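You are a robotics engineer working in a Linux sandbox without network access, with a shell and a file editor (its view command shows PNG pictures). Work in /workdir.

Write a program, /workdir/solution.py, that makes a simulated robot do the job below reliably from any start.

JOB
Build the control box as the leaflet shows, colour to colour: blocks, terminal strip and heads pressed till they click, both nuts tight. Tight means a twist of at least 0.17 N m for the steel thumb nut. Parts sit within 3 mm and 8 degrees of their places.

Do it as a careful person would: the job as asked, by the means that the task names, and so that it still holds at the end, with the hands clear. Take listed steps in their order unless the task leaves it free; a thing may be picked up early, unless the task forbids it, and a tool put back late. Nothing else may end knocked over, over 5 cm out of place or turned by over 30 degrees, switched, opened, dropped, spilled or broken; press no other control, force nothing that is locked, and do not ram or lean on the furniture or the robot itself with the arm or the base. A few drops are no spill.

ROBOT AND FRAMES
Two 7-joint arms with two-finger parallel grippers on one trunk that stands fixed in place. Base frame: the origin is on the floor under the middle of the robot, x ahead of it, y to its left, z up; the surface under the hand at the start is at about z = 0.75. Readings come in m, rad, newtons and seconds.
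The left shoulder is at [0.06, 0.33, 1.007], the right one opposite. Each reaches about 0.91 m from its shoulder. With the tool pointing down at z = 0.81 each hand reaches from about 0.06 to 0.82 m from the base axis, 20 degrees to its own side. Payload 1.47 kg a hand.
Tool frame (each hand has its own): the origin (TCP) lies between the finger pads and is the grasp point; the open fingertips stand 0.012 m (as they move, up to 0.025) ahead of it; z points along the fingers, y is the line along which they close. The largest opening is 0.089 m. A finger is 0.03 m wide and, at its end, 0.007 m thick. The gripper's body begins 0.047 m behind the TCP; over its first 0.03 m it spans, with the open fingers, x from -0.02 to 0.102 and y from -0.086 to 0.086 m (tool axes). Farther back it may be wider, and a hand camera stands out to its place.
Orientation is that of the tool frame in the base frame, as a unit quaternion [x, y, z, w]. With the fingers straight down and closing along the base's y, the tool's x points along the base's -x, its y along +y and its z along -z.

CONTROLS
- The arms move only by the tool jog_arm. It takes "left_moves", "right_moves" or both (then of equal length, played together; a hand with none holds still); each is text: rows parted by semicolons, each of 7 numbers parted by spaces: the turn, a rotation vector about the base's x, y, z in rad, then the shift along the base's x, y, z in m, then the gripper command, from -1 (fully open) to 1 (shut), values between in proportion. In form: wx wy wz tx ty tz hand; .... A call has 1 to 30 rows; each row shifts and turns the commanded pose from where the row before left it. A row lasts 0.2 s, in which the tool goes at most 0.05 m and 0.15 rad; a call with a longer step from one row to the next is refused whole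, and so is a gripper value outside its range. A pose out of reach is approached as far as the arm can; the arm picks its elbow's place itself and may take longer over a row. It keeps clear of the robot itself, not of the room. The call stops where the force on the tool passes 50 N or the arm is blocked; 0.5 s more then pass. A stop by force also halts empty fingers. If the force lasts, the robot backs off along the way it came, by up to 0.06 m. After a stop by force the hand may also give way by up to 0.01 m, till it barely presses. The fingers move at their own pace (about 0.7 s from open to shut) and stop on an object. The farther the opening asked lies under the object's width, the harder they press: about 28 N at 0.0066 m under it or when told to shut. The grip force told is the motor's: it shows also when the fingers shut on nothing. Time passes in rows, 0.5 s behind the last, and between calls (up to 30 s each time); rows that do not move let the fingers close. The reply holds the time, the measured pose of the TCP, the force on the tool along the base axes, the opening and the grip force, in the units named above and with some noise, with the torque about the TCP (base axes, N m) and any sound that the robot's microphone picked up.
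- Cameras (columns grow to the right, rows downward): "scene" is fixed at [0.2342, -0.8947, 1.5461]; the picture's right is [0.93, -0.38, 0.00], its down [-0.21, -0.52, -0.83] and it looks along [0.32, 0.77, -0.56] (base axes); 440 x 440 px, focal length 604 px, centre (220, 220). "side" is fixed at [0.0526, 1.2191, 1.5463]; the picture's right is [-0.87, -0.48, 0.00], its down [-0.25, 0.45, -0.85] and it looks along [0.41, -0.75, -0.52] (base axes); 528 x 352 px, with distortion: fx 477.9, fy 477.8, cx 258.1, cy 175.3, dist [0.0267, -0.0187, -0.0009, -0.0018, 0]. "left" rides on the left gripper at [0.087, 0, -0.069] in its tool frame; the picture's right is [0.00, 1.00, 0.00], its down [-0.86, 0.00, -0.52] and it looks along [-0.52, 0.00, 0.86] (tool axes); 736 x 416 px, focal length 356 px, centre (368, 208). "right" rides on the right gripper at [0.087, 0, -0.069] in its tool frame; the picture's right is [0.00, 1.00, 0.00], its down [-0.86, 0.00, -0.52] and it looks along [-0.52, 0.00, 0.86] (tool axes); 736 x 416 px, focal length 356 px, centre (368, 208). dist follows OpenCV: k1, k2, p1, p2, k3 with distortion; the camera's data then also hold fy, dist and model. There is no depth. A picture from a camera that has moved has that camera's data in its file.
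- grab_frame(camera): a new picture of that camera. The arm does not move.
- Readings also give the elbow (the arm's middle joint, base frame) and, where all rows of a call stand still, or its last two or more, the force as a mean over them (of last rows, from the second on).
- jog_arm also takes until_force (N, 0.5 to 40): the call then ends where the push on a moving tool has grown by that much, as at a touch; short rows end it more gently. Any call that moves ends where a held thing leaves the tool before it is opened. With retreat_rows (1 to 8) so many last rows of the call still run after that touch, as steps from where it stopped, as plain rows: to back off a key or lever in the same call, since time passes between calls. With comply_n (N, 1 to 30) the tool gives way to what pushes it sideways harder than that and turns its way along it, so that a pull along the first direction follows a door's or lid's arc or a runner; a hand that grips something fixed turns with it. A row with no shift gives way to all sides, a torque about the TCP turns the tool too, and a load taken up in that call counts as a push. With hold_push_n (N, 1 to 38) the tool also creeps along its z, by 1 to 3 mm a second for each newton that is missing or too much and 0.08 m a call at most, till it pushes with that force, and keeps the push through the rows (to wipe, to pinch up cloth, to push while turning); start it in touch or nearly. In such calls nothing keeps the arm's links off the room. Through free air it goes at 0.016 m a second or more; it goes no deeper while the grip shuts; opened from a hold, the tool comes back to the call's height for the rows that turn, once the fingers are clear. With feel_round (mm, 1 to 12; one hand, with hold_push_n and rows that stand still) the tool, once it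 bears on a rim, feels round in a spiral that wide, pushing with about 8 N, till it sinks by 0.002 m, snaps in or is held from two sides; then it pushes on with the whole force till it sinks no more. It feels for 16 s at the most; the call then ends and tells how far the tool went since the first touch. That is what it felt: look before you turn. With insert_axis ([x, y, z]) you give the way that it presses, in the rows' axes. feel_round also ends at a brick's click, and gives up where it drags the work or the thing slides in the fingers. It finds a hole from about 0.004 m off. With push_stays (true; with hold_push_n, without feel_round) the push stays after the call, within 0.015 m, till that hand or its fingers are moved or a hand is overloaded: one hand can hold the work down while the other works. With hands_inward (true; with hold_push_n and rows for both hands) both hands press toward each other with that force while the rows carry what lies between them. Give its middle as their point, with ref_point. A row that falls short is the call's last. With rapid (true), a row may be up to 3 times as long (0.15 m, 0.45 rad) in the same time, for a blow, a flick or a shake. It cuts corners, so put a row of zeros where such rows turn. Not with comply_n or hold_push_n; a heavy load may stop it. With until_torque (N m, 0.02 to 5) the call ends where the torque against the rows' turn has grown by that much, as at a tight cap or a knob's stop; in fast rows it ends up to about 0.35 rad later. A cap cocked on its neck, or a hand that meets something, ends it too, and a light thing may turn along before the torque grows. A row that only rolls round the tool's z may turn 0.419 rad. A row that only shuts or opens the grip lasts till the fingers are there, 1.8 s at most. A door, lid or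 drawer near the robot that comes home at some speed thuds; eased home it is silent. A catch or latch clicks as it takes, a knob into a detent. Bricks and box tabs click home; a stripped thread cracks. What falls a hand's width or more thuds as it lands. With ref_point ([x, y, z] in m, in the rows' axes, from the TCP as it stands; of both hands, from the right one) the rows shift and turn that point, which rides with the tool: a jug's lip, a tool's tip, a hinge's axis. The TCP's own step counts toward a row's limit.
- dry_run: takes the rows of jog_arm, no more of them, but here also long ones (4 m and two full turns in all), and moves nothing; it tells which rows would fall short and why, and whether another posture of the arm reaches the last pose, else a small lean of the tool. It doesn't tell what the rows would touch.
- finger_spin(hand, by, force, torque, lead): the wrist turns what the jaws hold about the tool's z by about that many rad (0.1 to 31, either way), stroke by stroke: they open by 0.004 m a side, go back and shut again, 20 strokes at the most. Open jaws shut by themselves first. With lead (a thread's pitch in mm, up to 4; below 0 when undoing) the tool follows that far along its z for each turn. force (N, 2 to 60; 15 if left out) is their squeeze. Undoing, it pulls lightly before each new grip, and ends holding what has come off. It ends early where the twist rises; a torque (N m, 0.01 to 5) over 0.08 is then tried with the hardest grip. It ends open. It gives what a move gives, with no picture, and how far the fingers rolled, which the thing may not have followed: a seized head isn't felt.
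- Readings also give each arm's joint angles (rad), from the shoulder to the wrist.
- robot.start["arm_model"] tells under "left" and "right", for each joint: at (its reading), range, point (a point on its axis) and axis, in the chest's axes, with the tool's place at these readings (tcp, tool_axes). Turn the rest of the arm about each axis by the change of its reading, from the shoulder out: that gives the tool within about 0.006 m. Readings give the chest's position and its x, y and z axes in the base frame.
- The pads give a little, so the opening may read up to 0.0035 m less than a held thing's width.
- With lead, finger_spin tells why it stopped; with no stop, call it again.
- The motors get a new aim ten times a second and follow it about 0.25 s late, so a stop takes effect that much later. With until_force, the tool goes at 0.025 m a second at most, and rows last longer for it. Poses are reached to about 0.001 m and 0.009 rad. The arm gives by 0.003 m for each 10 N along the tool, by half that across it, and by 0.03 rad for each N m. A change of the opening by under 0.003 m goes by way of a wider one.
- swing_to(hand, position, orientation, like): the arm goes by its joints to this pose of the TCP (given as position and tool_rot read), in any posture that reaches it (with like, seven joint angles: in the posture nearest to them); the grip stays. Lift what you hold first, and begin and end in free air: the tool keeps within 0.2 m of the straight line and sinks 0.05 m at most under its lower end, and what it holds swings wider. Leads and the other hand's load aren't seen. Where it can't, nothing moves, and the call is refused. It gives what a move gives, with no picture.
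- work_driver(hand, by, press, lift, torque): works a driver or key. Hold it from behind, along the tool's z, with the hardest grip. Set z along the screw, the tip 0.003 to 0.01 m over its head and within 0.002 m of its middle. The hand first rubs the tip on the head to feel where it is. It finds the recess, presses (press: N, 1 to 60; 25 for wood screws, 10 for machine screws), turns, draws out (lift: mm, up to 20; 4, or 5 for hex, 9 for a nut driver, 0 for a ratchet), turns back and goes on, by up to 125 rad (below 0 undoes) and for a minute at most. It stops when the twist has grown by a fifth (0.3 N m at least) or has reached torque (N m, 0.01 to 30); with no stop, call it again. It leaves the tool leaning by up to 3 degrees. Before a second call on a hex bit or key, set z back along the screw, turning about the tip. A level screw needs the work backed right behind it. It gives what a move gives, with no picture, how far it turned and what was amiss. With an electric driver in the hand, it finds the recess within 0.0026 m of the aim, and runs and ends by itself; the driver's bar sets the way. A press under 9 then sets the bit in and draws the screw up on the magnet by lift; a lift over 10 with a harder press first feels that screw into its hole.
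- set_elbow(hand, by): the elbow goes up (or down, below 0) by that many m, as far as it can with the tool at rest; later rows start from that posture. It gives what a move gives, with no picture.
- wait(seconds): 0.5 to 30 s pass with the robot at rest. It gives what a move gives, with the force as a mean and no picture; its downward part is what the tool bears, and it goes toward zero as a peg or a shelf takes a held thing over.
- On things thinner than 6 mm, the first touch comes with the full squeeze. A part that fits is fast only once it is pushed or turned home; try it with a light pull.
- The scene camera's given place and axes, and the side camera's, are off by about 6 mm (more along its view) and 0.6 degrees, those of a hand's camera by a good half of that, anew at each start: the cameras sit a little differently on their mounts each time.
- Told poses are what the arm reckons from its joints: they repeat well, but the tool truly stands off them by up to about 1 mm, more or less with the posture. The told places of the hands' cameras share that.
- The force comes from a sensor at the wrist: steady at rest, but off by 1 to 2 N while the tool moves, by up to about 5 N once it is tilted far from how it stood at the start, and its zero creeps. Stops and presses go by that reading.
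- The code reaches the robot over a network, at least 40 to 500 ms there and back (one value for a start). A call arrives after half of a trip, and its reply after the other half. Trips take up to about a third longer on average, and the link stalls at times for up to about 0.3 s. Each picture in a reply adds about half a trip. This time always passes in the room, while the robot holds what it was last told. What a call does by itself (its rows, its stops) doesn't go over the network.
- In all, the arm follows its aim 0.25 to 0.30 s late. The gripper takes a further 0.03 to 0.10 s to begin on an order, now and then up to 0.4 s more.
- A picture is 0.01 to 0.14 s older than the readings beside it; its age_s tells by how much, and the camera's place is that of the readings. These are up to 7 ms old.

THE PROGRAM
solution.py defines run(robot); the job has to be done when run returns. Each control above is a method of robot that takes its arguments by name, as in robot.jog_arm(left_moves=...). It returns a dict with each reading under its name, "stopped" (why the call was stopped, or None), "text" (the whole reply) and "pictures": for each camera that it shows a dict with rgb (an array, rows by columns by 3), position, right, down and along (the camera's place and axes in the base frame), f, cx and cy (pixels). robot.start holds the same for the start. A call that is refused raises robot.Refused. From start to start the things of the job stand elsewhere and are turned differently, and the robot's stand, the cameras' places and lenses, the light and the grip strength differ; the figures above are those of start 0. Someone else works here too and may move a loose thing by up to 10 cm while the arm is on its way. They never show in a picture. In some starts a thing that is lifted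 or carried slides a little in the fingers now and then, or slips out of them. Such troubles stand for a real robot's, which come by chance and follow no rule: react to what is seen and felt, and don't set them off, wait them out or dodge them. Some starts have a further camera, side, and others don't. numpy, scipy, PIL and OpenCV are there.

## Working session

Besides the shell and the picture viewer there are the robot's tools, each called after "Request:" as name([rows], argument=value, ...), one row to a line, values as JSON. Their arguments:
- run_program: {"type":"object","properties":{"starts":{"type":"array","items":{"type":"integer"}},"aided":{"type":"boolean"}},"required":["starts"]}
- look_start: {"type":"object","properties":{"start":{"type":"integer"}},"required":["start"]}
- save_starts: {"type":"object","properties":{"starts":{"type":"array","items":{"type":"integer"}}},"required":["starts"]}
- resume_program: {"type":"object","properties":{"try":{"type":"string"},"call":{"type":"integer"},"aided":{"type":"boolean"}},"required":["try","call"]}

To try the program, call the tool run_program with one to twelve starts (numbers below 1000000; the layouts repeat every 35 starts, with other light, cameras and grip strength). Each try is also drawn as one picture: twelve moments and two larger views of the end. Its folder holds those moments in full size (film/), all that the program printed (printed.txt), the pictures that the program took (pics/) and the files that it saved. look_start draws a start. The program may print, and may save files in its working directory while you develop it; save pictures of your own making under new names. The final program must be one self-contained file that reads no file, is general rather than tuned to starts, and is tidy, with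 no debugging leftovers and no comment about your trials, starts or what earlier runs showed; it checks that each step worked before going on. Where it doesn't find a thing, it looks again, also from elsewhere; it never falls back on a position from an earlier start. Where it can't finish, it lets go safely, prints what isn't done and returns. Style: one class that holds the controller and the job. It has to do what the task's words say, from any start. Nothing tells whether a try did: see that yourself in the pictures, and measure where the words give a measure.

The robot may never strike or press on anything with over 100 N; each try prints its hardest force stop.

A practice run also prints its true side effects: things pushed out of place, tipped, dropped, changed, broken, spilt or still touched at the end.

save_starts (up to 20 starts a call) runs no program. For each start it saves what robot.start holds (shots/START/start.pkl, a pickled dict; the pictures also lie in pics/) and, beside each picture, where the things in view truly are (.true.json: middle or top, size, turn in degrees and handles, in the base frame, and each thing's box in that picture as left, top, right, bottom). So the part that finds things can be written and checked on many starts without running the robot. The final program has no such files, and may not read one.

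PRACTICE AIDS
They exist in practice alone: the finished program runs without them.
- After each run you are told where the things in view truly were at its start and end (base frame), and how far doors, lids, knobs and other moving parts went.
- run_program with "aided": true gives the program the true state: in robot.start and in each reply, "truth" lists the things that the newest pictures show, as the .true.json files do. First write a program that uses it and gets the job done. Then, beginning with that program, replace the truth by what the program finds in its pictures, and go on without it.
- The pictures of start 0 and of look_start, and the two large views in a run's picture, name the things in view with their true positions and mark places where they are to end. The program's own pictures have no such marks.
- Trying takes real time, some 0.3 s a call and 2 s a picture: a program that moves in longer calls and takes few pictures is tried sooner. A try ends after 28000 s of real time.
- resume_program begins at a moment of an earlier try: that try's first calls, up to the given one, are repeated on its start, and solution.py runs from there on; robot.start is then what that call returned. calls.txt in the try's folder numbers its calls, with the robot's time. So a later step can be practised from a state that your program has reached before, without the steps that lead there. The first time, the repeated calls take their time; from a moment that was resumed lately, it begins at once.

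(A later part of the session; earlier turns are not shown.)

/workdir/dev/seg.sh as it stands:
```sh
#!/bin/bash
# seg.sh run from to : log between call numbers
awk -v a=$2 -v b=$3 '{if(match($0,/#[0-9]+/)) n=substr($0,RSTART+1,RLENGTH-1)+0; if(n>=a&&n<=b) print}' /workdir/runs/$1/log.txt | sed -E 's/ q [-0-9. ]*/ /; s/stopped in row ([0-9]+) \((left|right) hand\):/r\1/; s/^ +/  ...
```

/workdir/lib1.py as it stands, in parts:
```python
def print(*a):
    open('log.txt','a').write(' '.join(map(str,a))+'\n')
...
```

```bash
cd /workdir; python dev/sum.py 024 | sed -E 's/ [a-z]+@[0-9]+[lr](\/\.2)?\.( |$)/ /g; s/ [a-z]+@[0-9]+[lr](\/\.2)?\.( |$)/ /g; s/ [a-z]+@[0-9]+[lr](\/\.2)?\.( |$)/ /g; s/ [a-z]+@[0-9]+[lr](\/\.2)?\.( |$)/ /g; s/ [a-z]+@[0-9]+[lr](\/\.2)?\.( |$)/ /g' | cut -c1-700
```

```text
024_start18 nut@195l * #200 moved nut [0.461, 0.052, 0.757] y-161 t0 
   !! #203 in pick the fingers did not get hold of the thumb nut
     SEARCH * exam mb nut 0.78 t0 ERR [-0.9 -0.3 -0.2] tilt 0 END t 1149.8 cpu 56.015532054
024_start19 colla@289r/.4 PUT plung@330l END t 1117.4 cpu 49.212038592
024_start21 nut@193r PUT * #203 moved nut [0.569, -0.263, 0.757] y178 t0 
   !! #203 in put_down the thumb nut slipped out of the fingers
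     SEARCH * exam mb nut 0.71 t0 ERR [ 0.5 -0.8 -0.4] tilt 0 nut@203r PUT nut@263l/.2 PUT colla@304l * grip ollar [ 1.3 -0. 5.1] t1 ERR [ 1.2 0.6 -1.4] tilt 0... * #345 moved base [0.542, 0.062, 0.781] y-150 t0..... 
   !! #394 in insert the collar does not go into its place
     PUT * #401 moved collar [0.637, -0.005, 0.755] y-75 t0 END t 1400.6 cpu 84.174717169
024_start24 base@594r PUT nut@245r END t 1103.1 cpu 61.921519347
024_start25 * #241 moved base [0.627, 0.146, 0.781] y88 t0 * #243 moved base [0.622, 0.15, 0.781] y88 t0 lens@439r/.2 
   !! #446 in insert there is no way to let go of the lamp lens as it is held
     PUT END t 1207.7 cpu 50.964508873
024_start26 block@56l * #63 moved block [0.814, 0.191, 0.768] y-79 t0 
   !! #66 in pick the fingers did not get hold of the red block
     SEARCH * exam block 0.84 t0 ERR [ 0. 0.3 -0.8] tilt 0 nut@245l/.2 PUT colla@328r/.4 PUT head@438r PUT END t 1326.0 cpu 59.526438113
024_start28 END t 1020.0 cpu 50.482289138
024_start29 block@132r * grip block [-0.2 -0. -2.7] t1 ERR [ 0.3 -0.5 -0. ] tilt 0. block@155r * grip block [-0.1 -0. -3.5] t1 ERR [ 0.4 -0.2 0.3] tilt 0. END t 1137.6 cpu 62.682855368
024_start30 END t 1059.4 cpu 53.77083372
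024_start32 END t 1220.8 cpu 49.561791443
024_start33 END t 1065.0 cpu 46.069999305
024_start34 base@439r PUT * #256 moved base [0.531, -0.019, 0.781] y-166 t0 
   !! #263 in fit_part the nut does not get tight
     SEARCH * exam mb nut 0.60 t90 ERR [-37.7 -8.2 -51.6] tilt 0 nut@263r SEARCH * exam mb nut 0.57 t90 ERR [-36.5 -9.5 -49.3] tilt 0 nut@302r SEARCH * exam mb nut 0.65 t60 ERR [-34.5 -4.5 -48.9] tilt 0 nut@326r/.5 nut@330r/.4 SEARCH * exam mb nut 0.61 t105 ERR [-34.4 -7.3 -46.5] tilt 0 nut@351l/.4 SEARCH * exam mb nut 0.65 t119 ERR [-34.2 -7.6 -46.9] tilt 0 nut@377l/.6 
   !! #383 in pick the fingers did not get hold of the thumb nut
     SEARCH * exam mb nut 0.55 t61 ERR [-33.4 -7.6 -50. ] tilt 0 nut@383r nut@407r/.9 SEARCH * exam mb nut 0.58 t0 ERR [-34. -7.2 -56. ] tilt 0 nut@430l/.9 SEARCH * exam mb nut 0.50 t90 ERR [-35.1 -7.4 -50.2] tilt 0 * exam mb nut 0.55 t37 ERR [-0.2 0.5 4.7] tilt 0 * exam mb nut 0.63 t119 ERR [-34.3 -7.7 -46.9] tilt 0 nut@484r 
   !! #493 in pick the fingers did not get hold of the thumb nut
     SEARCH * exam mb nut 0.60 t102 ERR [-34.7 -7.4 -46.3] tilt 0 nut@493r SEARCH * exam mb nut 0.62 t117 ERR [-33.4 -8. -46.6] tilt 0 nut@531r/.5 SEARCH * exam mb nut 0.62 t105 ERR [-34.5 -7.5 -46.1] tilt 0 nut@552l/.4 SEARCH * exam mb nut 0.56 t74 ERR [-33.2 -7.7 -48.2] tilt 0 nut@578l/.9 SEARCH * exam mb nut 0.55 t90 ERR [-34.5 -8.3 -53.1] tilt 0 * exam mb nut 0.52 t37 ERR [-0.5 0.2 4.7] tilt 0 * exam mb nut 0.52 t90 ERR [-34.9 -4. -50.5] tilt 0 * exam mb nut 0.55 t38 ERR [-0.2 -0.4 4.3] tilt 0 nut@643r/.6 PUT * #653 moved block [0.566, 0.012, 0.786] y176 t10 * #653 moved block [0.514, 0.016, 0.792] y175 t10 * #653 moved block [0.463, 0.02, 0.799] y-5 t10 * #653 moved base [0.515, 0.017, 
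   !! #862 in persist the fingers did not get hold of the thumb nut
     END t 2366.8 cpu 625.645566659
```

```bash
cd /workdir && dev/seg.sh 024_start34 233 264 250 | grep -v "locate [^ctb]" | grep -v "locate collar" | sed -E 's/the fingers rolled/rolled/' | head -48
```

```text
 #233 finge r [0.6293, -0.0005, 0.8344] F [-0.3, -0.3, -0.5] gap 0.0361 the twist at the wrist rose to the torque asked for {'fingers rolled': 1.623, 'strokes': 4}
 #234  r 4 [0.6292, -0.0004, 0.8322] F [-0.2, -0.3, -0.6] gap 0.0361 
 #235 finge r [0.6294, -0.0012, 0.8324] F [-0.2, -0.3, -0.6] gap 0.0361 the twist at the wrist rose to the torque asked for {'fingers rolled': 0.017, 'strokes': 2}
 #236  r [0.6295, -0.001, 0.8648] F [-0.4, -0.2, -0.7] gap 0.0361 
 #238 look 
 ~ locate cover sup 0.86 n 313 (0.5376 -0.0334 0.7739 y-160.9 t0.0) d [ -0.2 -0.4 -14.5 0.6 -0.8 -0.1] ERR [-0.5 0.6 -0.1] tilt 0
 ~ confirm thumb nut sup 0.74 n 82 (0.6293 -0.0014 0.8034 y-160.9 t0.9) d [-13.8 5.6 -0. 0. 0.3 -0.6] ERR [-0.2 0.3 0.1] tilt 0
== thumb nut x97 #238 cpu 34
 pick thumb nut right (0.5094 -0.3052 0.7500 y0.0 t0.0) cost 0.00 lean 0.00 open 38 w 24 -> 
 #239  r [0.6295, -0.0009, 0.8648] F [-0.1, -0.1, -0.5] gap 0.0361 
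 #240  r [0.5093, -0.3056, 0.829] F [-0.3, -0.2, -0.6] gap 0.0381 
 #242 look 
 ~ locate thumb nut sup 0.72 n 83 (0.5095 -0.3055 0.7500 y0.0 t0.0) d [ 0. -0. 0. 0. -0.2 -0. ] ERR [-0.3 0.6 0.7] tilt 0
 #243  r 5 [0.5094, -0.3052, 0.793] F [-0.1, -0.2, -0.5] gap 0.0381 
 #244  r 5 [0.5098, -0.3054, 0.7793] F [-0.3, -0.1, -0.9] gap 0.0381 
 #245  r [0.5097, -0.3055, 0.779] F [-0.1, -0.4, -0.6] gap 0.0244 
 #246  r [0.4456, -0.0652, 0.8683] F [-0.1, -0.6, -0.9] gap 0.0244 
 #248 look held ERR [-0.1 0.7 0.1] tilt 1
 ~ fit thumb nut sup 0.82 n 59 (0.4453 -0.0658 0.8394 y-146.0 t0.4) d [ 1.5 -5.8 0. -0.3 -0.1 -0. ] ERR [0.2 0.7 0.1] tilt 1
 ~ locate cover sup 0.76 n 196 (0.5376 -0.0336 0.7742 y-161.0 t0.0) d [ 0.4 -0. -1.1 0. -0.1 0.2] ERR [-0.2 0.8 0.2] tilt 0
 #249  r [0.4465, -0.0647, 0.8683] F [-0.1, -0.3, -0.9] gap 0.0244 
 #250  r [0.4462, -0.0649, 0.8545] F [-0.1, -0.4, -0.8] gap 0.0244 
 #252 look held ERR [ 0.5 -0.1 0.4] tilt 1
 ~ fit thumb nut sup 0.80 n 57 (0.4457 -0.0652 0.8257 y-146.0 t0.3) d [ 0.8 -4.7 -0. 0.1 0. -0. ] ERR [ 0.4 -0.1 0.4] tilt 1
 ~ insert cover sup 0.85 n 190 (0.5375 -0.0335 0.7744 y-161.0 t0.0) d [-0. -0. -0.3 -0.1 0.1 0.2] ERR [-0.1 0.7 0.4] tilt 0
 #253  r [0.4467, -0.0647, 0.85] F [-0.2, -0.2, -0.8] gap 0.0244 
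 #254  r [0.4463, -0.0648, 0.8474] F [0.0, -0.3, -0.9] gap 0.0244 
 #255  r 3 [0.4469, -0.0651, 0.839] F [-0.1, -0.3, -0.4] gap 0.0244 r6 TOUCH 
 * #256 moved nut [0.625, 0.004, 0.811] y-38 t0
 * #256 moved nut [0.437, -0.041, 0.816] y85 t0
 * #256 moved block [0.581, -0.006, 0.776] y-166 t0
 * #256 moved block [0.531, -0.019, 0.776] y-166 t0
 * #256 moved block [0.48, -0.031, 0.776] y13 t0
 * #256 moved base [0.531, -0.019, 0.781] y-166 t0
 * #256 moved gland [0.405, -0.048, 0.765] y-166 t5
 * #256 moved strip [0.506, -0.025, 0.774] y-167 t0
 * #256 moved cover [0.53, -0.019, 0.799] y-166 t0
 #256 finge r [0.4499, -0.0657, 0.8385] F [-0.1, -0.4, -0.4] gap 0.0 the grip shut on nothing {'fingers rolled': 5.934, 'strokes': 3}
 #257 finge r [0.4499, -0.0657, 0.8385] F [0.0, -0.5, -0.4] gap 0.0 the jaws are shut, and hold nothing {'fingers rolled': 0.0, 'strokes': 0}
 #258 finge r [0.4499, -0.0657, 0.8384] F [-0.1, -0.3, -0.6] gap 0.0 the jaws are shut, and hold nothing {'fingers rolled': 0.0, 'strokes': 0}
 #259 finge r [0.4499, -0.0657, 0.8384] F [-0.2, -0.2, -0.5] gap 0.0 the jaws are shut, and hold nothing {'fingers rolled': 0.0, 'strokes': 0}
 #260 finge r [0.4499, -0.0657, 0.8384] F [-0.2, -0.5, -0.4] gap 0.0 the jaws are shut, and hold nothing {'fingers rolled': 0.0, 'strokes': 0}
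 #261 finge r [0.4499, -0.0657, 0.8384] F [-0.2, -0.1, -0.6] gap 0.0 the jaws are shut, and hold nothing {'fingers rolled': 0.0, 'strokes': 0}
 #262 finge r [0.4499, -0.0657, 0.8384] F [-0.3, -0.3, -0.5] gap 0.0 the jaws are shut, and hold nothing {'fingers rolled': 0.0, 'strokes': 0}
 #263 finge r [0.4499, -0.0657, 0.8385] F [-0.1, -0.2, -0.4] gap 0.0 the jaws are shut, and hold nothing {'fingers rolled': 0.0, 'strokes': 0}
!! SETBACK #263 in fit_part RuntimeError('the nut does not get tight')
== thumb nut x97 #263 cpu 35
 search thumb nut(0.4462 -0.0655 0.8100 y-145.6 t0.1)
```

```bash
cd /workdir && dev/seg.sh 024_start25 230 246 250 | grep -v "locate [^ctb]" | grep -v "locate collar" | head -30; dev/seg.sh 024_start21 304 345 150 | grep -v "locate [^cb]" | head -50
```

```text
 #230  l [0.6308, 0.2453, 0.8679] F [-0.2, 0.1, -0.7] gap 0.0245 
 #232 look held ERR [-0.2 0.2 -0.2] tilt 0
 ~ fit thumb nut sup 0.83 n 65 (0.6306 0.2454 0.8381 y117.8 t0.2) d [-2.8 -0.3 0. -0.4 0.7 0. ] ERR [ 0.6 0.2 -0.2] tilt 0
 ~ locate cover sup 0.72 n 249 (0.6268 0.1482 0.7739 y87.8 t0.1) d [-1.2 -0.2 -2.5 -0.2 -0.5 -0.1] ERR [ 0.2 0.1 -0.1] tilt 0
 #233  l [0.6309, 0.2452, 0.8688] F [-0.2, -0.1, -0.7] gap 0.0245 
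 #234  l [0.6309, 0.2448, 0.8551] F [0.0, 0.5, -0.6] gap 0.0245 
 #236 look held ERR [ 0.1 -0.1 -0.2] tilt 0
 ~ fit thumb nut sup 0.82 n 63 (0.6311 0.2452 0.8251 y117.8 t0.6) d [-2.3 -0.5 -0. 0. -0. -0. ] ERR [ 0.1 -0.1 -0.2] tilt 0
 ~ insert cover sup 0.83 n 240 (0.6270 0.1484 0.7739 y87.8 t0.1) d [-0.3 0. -0.5 0.2 0.2 -0. ] ERR [ 0.4 -0.2 -0.1] tilt 0
 #237  l [0.6305, 0.245, 0.8509] F [-0.1, 0.3, -0.7] gap 0.0245 
 #238  l [0.6302, 0.2452, 0.8476] F [-0.4, -0.1, -0.9] gap 0.0245 
 #239  l [0.6323, 0.2452, 0.8454] F [-0.2, 0.2, -0.8] gap 0.0245 
 #240  l 3 [0.6315, 0.2451, 0.8396] F [-0.5, 0.0, -0.3] gap 0.0245 r4 TOUCH 
 * #241 moved base [0.627, 0.146, 0.781] y88 t0
 * #241 moved block [0.625, 0.094, 0.776] y-92 t0
 * #241 moved block [0.627, 0.146, 0.776] y88 t0
 #241 finge l [0.6302, 0.2433, 0.8384] F [-0.1, 0.0, -0.5] gap 0.0376 {'fingers rolled': 12.008, 'strokes': 6}
 #242 finge l [0.6305, 0.2437, 0.8365] F [-0.2, 0.5, -0.1] gap 0.0372 {'fingers rolled': 12.008, 'strokes': 5}
 * #243 moved base [0.622, 0.15, 0.781] y88 t0
 * #243 moved nut [0.619, 0.053, 0.811] y35 t0
 * #243 moved nut [0.626, 0.247, 0.812] y140 t0
 * #243 moved block [0.62, 0.098, 0.776] y-93 t0
 * #243 moved block [0.622, 0.15, 0.776] y88 t0
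 * #243 moved block [0.624, 0.202, 0.776] y-92 t0
 * #243 moved strip [0.623, 0.176, 0.774] y88 t0
 * #243 moved cover [0.622, 0.15, 0.799] y88 t0
 #243 finge l [0.6265, 0.2463, 0.8408] F [-0.2, -0.1, -0.5] gap 0.086 {'fingers rolled': 12.008, 'strokes': 5}
 * #244 moved gland [0.626, 0.279, 0.765] y88 t5
 #244 finge l [0.6262, 0.246, 0.8406] F [0.1, 0.3, -0.4] gap 0.036 the twist at the wrist rose to the torque asked for {'fingers rolled': 2.234, 'strokes': 3}
 #245  l 4 [0.6264, 0.2458, 0.8312] F [0.0, 0.0, -0.5] gap 0.036 
 #304 look 
 ~ locate cover sup 0.86 n 290 (0.5406 0.0609 0.7737 y-150.2 t0.1) d [ 0.5 -0.7 -11.6 1.8 3.1 -0.3] ERR [-0.4 0.1 -0.3] tilt 0
 ~ confirm thumb nut sup 0.71 n 80 (0.4561 0.0129 0.8052 y-150.2 t0.9) d [-14.3 -5.2 -0. -0.4 0.3 1.5] ERR [-1.3 -0.4 1.9] tilt 0
== collar x-52 #304 cpu 44
 pick collar left (0.4521 -0.1840 0.7499 y0.0 t0.0) cost 0.68 lean 0.00 open 54 w 40 -> 
 #305  l [0.458, 0.014, 0.8649] F [-0.2, 1.3, 0.1] gap 0.0359 
 #306  l [0.4513, -0.1835, 0.8406] F [-0.3, 1.4, 0.6] gap 0.0538 
 #308 look 
 ~ locate collar sup 0.62 n 171 (0.4517 -0.1834 0.7499 y0.0 t0.0) d [-0.2 -0.1 0. -0.4 0.6 -0.1] ERR [-0.2 0.5 -0.4] tilt 0
 ~ locate collar sup 0.73 n 171 (0.4517 -0.1835 0.7499 y0.0 t0.0) d [-0.2 -0.1 -0. -0.4 0.6 -0.1] ERR [-0.3 0.5 -0.3] tilt 0
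 #309  l 5 [0.4509, -0.1834, 0.7838] F [-1.1, 1.1, -0.3] gap 0.0538 
 #310  l 5 [0.4524, -0.1834, 0.7768] F [-0.5, 1.0, 0.5] gap 0.0538 
 #311  l [0.4525, -0.1833, 0.777] F [-0.3, 1.1, 0.5] gap 0.0386 
 #312  l [0.5856, 0.0866, 0.8661] F [0.1, 1.2, 0.0] gap 0.0382 
 #314 look held ERR [-0.1 0.6 -6.5] tilt 0
 ~ fit collar sup 0.16 n 115 (0.5839 0.0864 0.8388 y179.6 t0.2) d [-0.4 1.4 -0. -1.2 0. 0. ] ERR [ 1.1 0.6 -6.5] tilt 0
 * grip ollar [ 1.3 -0. 5.1] t1 ERR [ 1.2 0.6 -1.4] tilt 0
 ~ locate cover sup 0.75 n 146 (0.5403 0.0603 0.7737 y-150.2 t0.0) d [-0.3 -0.2 -0.8 -0.4 -0.6 -0.3] ERR [ 0.7 0.7 -0.3] tilt 0
 #315  l [0.5867, 0.0856, 0.863] F [-0.1, 1.2, 0.3] gap 0.0382 
 #316  l [0.5864, 0.087, 0.8575] F [-0.5, 1.0, 0.1] gap 0.0382 
 #318 look held ERR [ 1. 0.1 -0.7] tilt 1
 ~ fit collar sup 0.86 n 121 (0.5850 0.0869 0.8356 y179.9 t0.2) d [ 0.4 -3.3 0. 0. 0. -0. ] ERR [ 1. 0.1 -0.7] tilt 1
 ~ insert cover sup 0.88 n 170 (0.5405 0.0604 0.7737 y-150.2 t0.0) d [-0.1 -0.2 -0. 0.2 0.1 0. ] ERR [ 0.5 0.6 -0.3] tilt 0
 #319  l [0.5875, 0.0853, 0.8537] F [-0.4, 1.3, 0.4] gap 0.0382 
 #320  l [0.5867, 0.0867, 0.8505] F [-0.5, 1.1, 0.0] gap 0.0382 
 #321  l [0.5868, 0.086, 0.8493] F [-0.5, 1.3, -0.1] gap 0.0382 
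 #322  l 3 [0.5868, 0.0862, 0.8445] F [-1.0, 0.9, 0.5] gap 0.0382 r4 TOUCH 
 #323  l 12 [0.5869, 0.0863, 0.8403] F [-1.8, 1.3, 0.3] gap 0.0382 
 #324  l 8 [0.5868, 0.0862, 0.8285] F [-0.8, 1.3, 0.6] gap 0.0382 r9 TOUCH 
 #325  l [0.5872, 0.0862, 0.8527] F [-0.4, 1.3, 0.4] gap 0.0382 
 #326  l [0.5867, 0.0862, 0.8568] F [-0.1, 0.9, 0.1] gap 0.0382 
 #328 look held ERR [ 0.7 -0.3 -0.5] tilt 0
 ~ fit collar sup 0.84 n 118 (0.5852 0.0862 0.8348 y179.9 t0.3) d [ 0.1 -2.9 0. -0. -0. 0. ] ERR [ 0.8 -0.2 -0.5] tilt 0
 ~ insert cover sup 0.86 n 164 (0.5406 0.0602 0.7739 y-150.2 t0.0) d [-0. -0.1 0.2 0.1 -0.2 0.2] ERR [ 0.4 0.8 -0.1] tilt 0
 #329  l [0.5876, 0.086, 0.8542] F [0.1, 1.0, 0.2] gap 0.0382 
 #330  l [0.5866, 0.0863, 0.8508] F [-0.3, 1.2, 0.4] gap 0.0382 
 #331  l [0.5879, 0.086, 0.8487] F [-0.5, 1.3, 0.4] gap 0.0382 
 #332  l 3 [0.5876, 0.0861, 0.8451] F [-0.5, 1.4, 0.3] gap 0.0382 r4 TOUCH 
 #333  l 12 [0.5869, 0.0863, 0.8416] F [-2.7, 1.3, 0.8] gap 0.0382 
 #334  l 8 [0.5867, 0.0862, 0.8287] F [-1.1, 1.5, 0.1] gap 0.0382 r9 TOUCH 
 * #335 moved nut [0.626, 0.11, 0.811] y-127 t0
 * #335 moved strip [0.519, 0.049, 0.774] y-150 t0
 #335  l [0.5883, 0.0859, 0.8516] F [-0.2, 1.2, 0.2] gap 0.0382 
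 #336  l [0.5866, 0.0865, 0.8577] F [-0.2, 1.3, -0.4] gap 0.0382 
 #338 look held ERR [ 1. -0.5 -1.6] tilt 0
 ~ fit collar sup 0.85 n 120 (0.5850 0.0865 0.8357 y179.9 t0.4) d [-0.3 2.5 -0. 0. 0. 0. ] ERR [ 0.9 -0.5 -1.6] tilt 0
 ~ insert cover sup 0.82 n 135 (0.5407 0.0605 0.7736 y-150.2 t0.0) d [-0.1 0.1 -0.2 0.1 0.3 -0.3] ERR [ 0.3 0.5 -0.4] tilt 0
 #339  l [0.5889, 0.0855, 0.8539] F [0.0, 0.7, 0.0] gap 0.0382 
 #340  l [0.5881, 0.0869, 0.851] F [-0.3, 0.9, 0.1] gap 0.0382 
 #341  l [0.588, 0.0861, 0.8484] F [-0.4, 1.1, -0.3] gap 0.0382 
```

```bash
cd /workdir && grep -h "finge" runs/02[134]_*/log.txt | awk '{for(i=1;i<=NF;i++) if($i=="gap") printf "%.3f\n",$(i+1)}' | sort | uniq -c | tr '\n' ' '; echo; grep -E "#(25[4-6]) " runs/024_start34/log.txt | grep -v moved | cut -c1-140; grep -E "#(24[0-4]) " runs/024_start25/log.txt | grep -v moved| cut -c1-140; sed -n '255,258p' runs/024_start34/calls.txt | cut -c1-200; cat > solution.py <<'E'
def run(robot):
    h='right'
    r=robot.finger_spin(hand=h,by=12,force=15,torque=0.15,lead=1.0)
    print(r['text'][:1500])
E
```

```text
      8 0.000     125 0.036      94 0.037       6 0.038       1 0.086 
      #254 jog_a r  t 556.5 [0.4463, -0.0648, 0.8474] F [0.0, -0.3, -0.9] gap 0.0244 q 0.3 0.2 0.3 2.2 -0.1 0.8 0.0  
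      #255 jog_a r 3 t 558.4 [0.4469, -0.0651, 0.839] F [-0.1, -0.3, -0.4] gap 0.0244 q 0.3 0.2 0.3 2.2 -0.1 0.8 0.0 stopped in row 6 (right
      #256 finge r  t 594.2 [0.4499, -0.0657, 0.8385] F [-0.1, -0.4, -0.4] gap 0.0 q 0.5 0.2 0.1 2.2 -0.0 0.8 1.5 the grip shut on nothing {
      #240 jog_a l 3 t 572.0 [0.6315, 0.2451, 0.8396] F [-0.5, 0.0, -0.3] gap 0.0245 q 0.0 0.5 0.2 1.7 -0.1 0.9 -0.9 stopped in row 4 (left 
      #241 finge l  t 621.2 [0.6302, 0.2433, 0.8384] F [-0.1, 0.0, -0.5] gap 0.0376 q 0.1 0.5 0.1 1.7 -0.1 0.9 -0.3  {'fingers rolled': 12.0
      #242 finge l  t 662.2 [0.6305, 0.2437, 0.8365] F [-0.2, 0.5, -0.1] gap 0.0372 q -0.3 0.6 0.6 1.7 -0.4 1.0 -2.7  {'fingers rolled': 12.
      #243 finge l  t 723.1 [0.6265, 0.2463, 0.8408] F [-0.2, -0.1, -0.5] gap 0.086 q -0.4 0.6 0.6 1.7 -0.4 1.0 -2.1  {'fingers rolled': 12.
      #244 finge l  t 746.6 [0.6262, 0.246, 0.8406] F [0.1, 0.3, -0.4] gap 0.036 q -0.1 0.5 0.3 1.7 -0.2 0.9 -0.4 the twist at the wrist ros
255 558.4 s jog_arm
256 594.2 s finger_spin
257 596.3 s finger_spin
258 598.4 s finger_spin
```

Request:
resume_program(try="024_start34", call=255)

```text
start 34: the program ran to its end; ended at 625 s after 1 calls; force stops 0; side effects: none; picture: runs/025_start34/film.png
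truly, at the start (base frame, m): control box base middle [0.609, -0.017, 0.781], turned -162.0 degrees; cable gland middle [0.615, 0.161, 0.758], turned -170.0 degrees; control box cover middle [0.616, 0.374, 0.775], turned 34.0 degrees; button collar middle [0.384, -0.265, 0.755], turned -48.0 degrees; plunger middle [0.479, -0.24, 0.77], turned -30.0 degrees; button collar middle [0.715, -0.199, 0.755], turned -77.0 degrees; plunger middle [0.48, 0.082, 0.77], turned -24.0 degrees; button collar middle [0.625, -0.296, 0.755], turned 142.0 degrees; pilot lamp middle [0.386, -0.149, 0.77], turned -158.0 degrees; contact block middle [0.404, 0.01, 0.768], turned -157.0 degrees; contact block middle [0.424, 0.176, 0.768], turned 138.0 degrees; contact block middle [0.516, 0.196, 0.768], turned 48.0 degrees; terminal strip middle [0.455, 0.329, 0.766], turned -155.0 degrees; steel thumb nut middle [0.566, -0.211, 0.757], turned -32.0 degrees; steel thumb nut middle [0.509, -0.305, 0.757], turned 100.0 degrees; stop mushroom middle [0.843, -0.185, 0.767], turned 20.0 degrees
truly, at the end (base frame, m): control box base middle [0.524, -0.003, 0.781], turned -143.0 degrees; cable gland middle [0.421, -0.08, 0.765], turned -143.0 degrees; control box cover middle [0.524, -0.003, 0.799], turned -143.0 degrees; button collar middle [0.384, -0.265, 0.755], turned -48.0 degrees; plunger middle [0.479, -0.24, 0.77], turned -30.0 degrees; button collar middle [0.715, -0.199, 0.755], turned -77.0 degrees; plunger middle [0.48, 0.082, 0.77], turned -24.0 degrees; button collar middle [0.625, -0.296, 0.755], turned 142.0 degrees; pilot lamp middle [0.386, -0.149, 0.77], turned -158.0 degrees; contact block middle [0.566, 0.029, 0.776], turned -143.0 degrees; contact block middle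 [0.524, -0.003, 0.776], turned -143.0 degrees; contact block middle [0.483, -0.034, 0.776], turned 37.0 degrees; terminal strip middle [0.503, -0.018, 0.774], turned -143.0 degrees; steel thumb nut middle [0.602, 0.056, 0.811], turned -15.0 degrees; steel thumb nut middle [0.447, -0.061, 0.816], turned -88.0 degrees; stop mushroom middle [0.843, -0.185, 0.767], turned 20.0 degrees
t: 625.2
left_position: [0.3399, 0.6824, 1.0766]
left_tool_rot: [0.9, 0.436, -0.001, -0.001]
left_ft_force: [0.1, 0.1, 0.0]
left_mean force: [0.34, 0.02, -0.06]
left_torque: [-0.01, 0.02, 0.01]
left_finger_gap: 0.0644
left_finger_force: 0.1
left_joint angles: [-0.927, -0.096, 0.026, 1.833, 0.0, 1.407, 0.002]
left_elbow: [0.0762, 0.3479, 1.304]
right_position: [0.4472, -0.062, 0.8437]
right_tool_rot: [-0.449, 0.893, 0.0, -0.01]
right_ft_force: [-0.2, -0.5, -0.6]
right_mean force: [-0.36, -0.26, -0.4]
right_torque: [0.07, -0.02, -0.01]
right_finger_gap: 0.0851
right_finger_force: 0.0
right_joint angles: [0.595, 0.188, 0.01, 2.187, 0.0, 0.785, 2.813]
right_elbow: [0.1478, -0.27, 1.2849]
chest position: [-0.0001, -0.0001, 1.0071]
chest axes: [[1.0, 0.0, 0.0], [0.0, 1.0, 0.0], [0.0, 0.0, 1.0]]
fingers rolled: 10.14
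strokes: 7
```

```bash
cd /workdir && ls runs/025_start34 runs/025_start34/film | head -30; cat runs/025_start34/printed.txt | tail -5; python -c "
from PIL import Image; print(Image.open('runs/025_start34/film.png').size)"
```

```text
runs/025_start34:
calls.txt
film
film.png
printed.txt
solution.py

runs/025_start34/film:
00_0s.png
01_25s.png
02_47s.png
03_83s.png
04_110s.png
05_142s.png
06_168s.png
07_208s.png
08_260s.png
09_323s.png
10_449s.png
11_625s.png
right_elbow: [0.1478, -0.27, 1.2849]
chest position: [-0.0001, -0.0001, 1.0071]
chest axes: [[1.0, 0.0, 0.0], [0.0, 1.0, 0.0], [0.0, 0.0, 1.0]]
fingers rolled: 10.14
strokes: 7
(1280, 1000)
```

View /workdir/runs/025_start34/film.png

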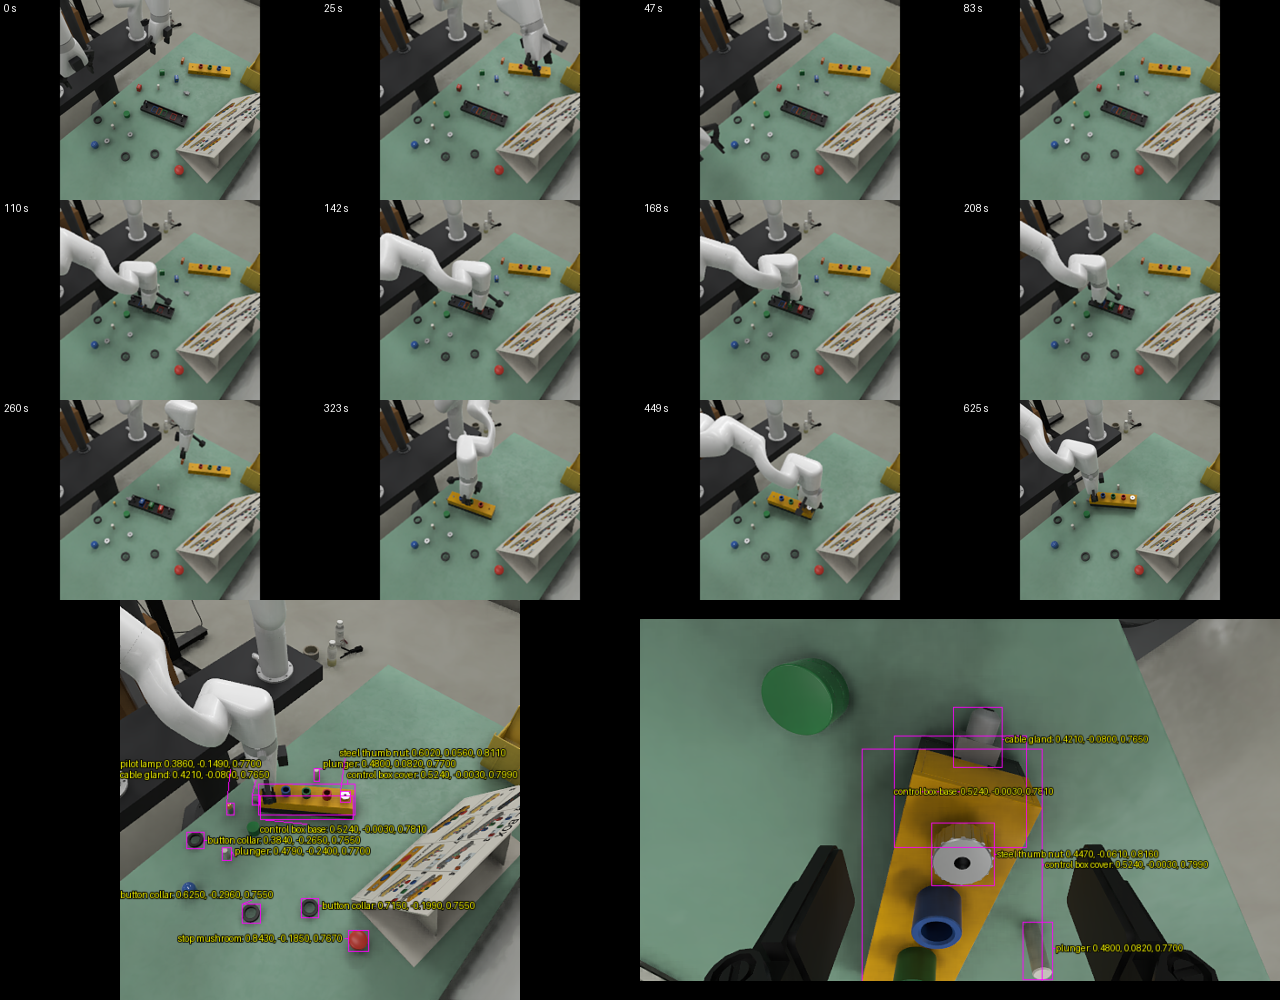

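```bash
cd /workdir && cat > solution.py <<'E'
def run(robot):
    h='right'
    for i in range(8):
        r=robot.finger_spin(hand=h,by=2,force=15,torque=0.15,lead=1.0)
        g=robot.grab_frame(camera=h)
        T=[(t['centre'],t['yaw']) for t in g['truth'] if t['name'] in('steel thumb nut','control box cover') and t['centre'][0]<.56]
        print(r['t'],r[h+'_position'],r[h+'_finger_gap'],r[h+'_joint angles'][6],r['fingers rolled'],r['strokes'],r['stopped'],T)
E
```

```text
(no output)
```

Request:
resume_program(try="024_start34", call=255, aided=true)

```text
start 34: the program ran to its end; ended at 706 s after 16 calls; force stops 0; side effects: none; picture: runs/026_start34/film.png
truly, at the start (base frame, m): control box base middle [0.609, -0.017, 0.781], turned -162.0 degrees; cable gland middle [0.615, 0.161, 0.758], turned -170.0 degrees; control box cover middle [0.616, 0.374, 0.775], turned 34.0 degrees; button collar middle [0.384, -0.265, 0.755], turned -48.0 degrees; plunger middle [0.479, -0.24, 0.77], turned -30.0 degrees; button collar middle [0.715, -0.199, 0.755], turned -77.0 degrees; plunger middle [0.48, 0.082, 0.77], turned -24.0 degrees; button collar middle [0.625, -0.296, 0.755], turned 142.0 degrees; pilot lamp middle [0.386, -0.149, 0.77], turned -158.0 degrees; contact block middle [0.404, 0.01, 0.768], turned -157.0 degrees; contact block middle [0.424, 0.176, 0.768], turned 138.0 degrees; contact block middle [0.516, 0.196, 0.768], turned 48.0 degrees; terminal strip middle [0.455, 0.329, 0.766], turned -155.0 degrees; steel thumb nut middle [0.566, -0.211, 0.757], turned -32.0 degrees; steel thumb nut middle [0.509, -0.305, 0.757], turned 100.0 degrees; stop mushroom middle [0.843, -0.185, 0.767], turned 20.0 degrees
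truly, at the end (base frame, m): control box base middle [0.538, -0.032, 0.781], turned -161.0 degrees; cable gland middle [0.416, -0.075, 0.765], turned -161.0 degrees; control box cover middle [0.538, -0.033, 0.799], turned -161.0 degrees; button collar middle [0.384, -0.265, 0.755], turned -48.0 degrees; plunger middle [0.479, -0.24, 0.77], turned -30.0 degrees; button collar middle [0.715, -0.199, 0.755], turned -77.0 degrees; plunger middle [0.48, 0.082, 0.77], turned -24.0 degrees; button collar middle [0.625, -0.296, 0.755], turned 142.0 degrees; pilot lamp middle [0.386, -0.149, 0.77], turned -158.0 degrees; steel thumb nut middle [0.63, -0.001, 0.811], turned -33.0 degrees; steel thumb nut middle [0.446, -0.064, 0.815], turned -82.0 degrees; stop mushroom middle [0.843, -0.185, 0.767], turned 20.0 degrees; start button head middle [0.474, -0.147, 0.762], turned 164.0 degrees; lamp lens middle [0.482, -0.355, 0.766], turned 180.0 degrees
566.0 [0.4459, -0.0655, 0.8386] 0.0367 2.007 2.007 2 None [([0.537, -0.034, 0.799], -161.0), ([0.446, -0.065, 0.817], 4.0)]
587.0 [0.4465, -0.0645, 0.8399] 0.0367 1.894 2.007 3 None [([0.538, -0.034, 0.799], -161.0), ([0.446, -0.065, 0.817], -111.0)]
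608.7 [0.4461, -0.0637, 0.8398] 0.0367 1.778 2.007 3 None [([0.538, -0.034, 0.799], -161.0), ([0.446, -0.065, 0.816], 133.0)]
630.1 [0.4465, -0.065, 0.8399] 0.0367 1.651 2.007 3 None [([0.538, -0.034, 0.799], -161.0), ([0.447, -0.065, 0.816], 16.0)]
644.2 [0.4474, -0.0643, 0.8397] 0.0367 2.583 2.007 2 None [([0.538, -0.033, 0.799], -161.0), ([0.447, -0.065, 0.816], -99.0)]
664.4 [0.4475, -0.0646, 0.8402] 0.0367 2.489 2.007 2 None [([0.538, -0.033, 0.799], -161.0), ([0.447, -0.064, 0.816], 147.0)]
685.0 [0.4469, -0.0633, 0.8398] 0.0361 2.391 2.007 2 None [([0.538, -0.033, 0.799], -161.0), ([0.447, -0.064, 0.815], 32.0)]
705.9 [0.4467, -0.0638, 0.8393] 0.0361 2.293 2.007 2 None [([0.538, -0.033, 0.799], -161.0), ([0.446, -0.064, 0.815], -82.0)]
```

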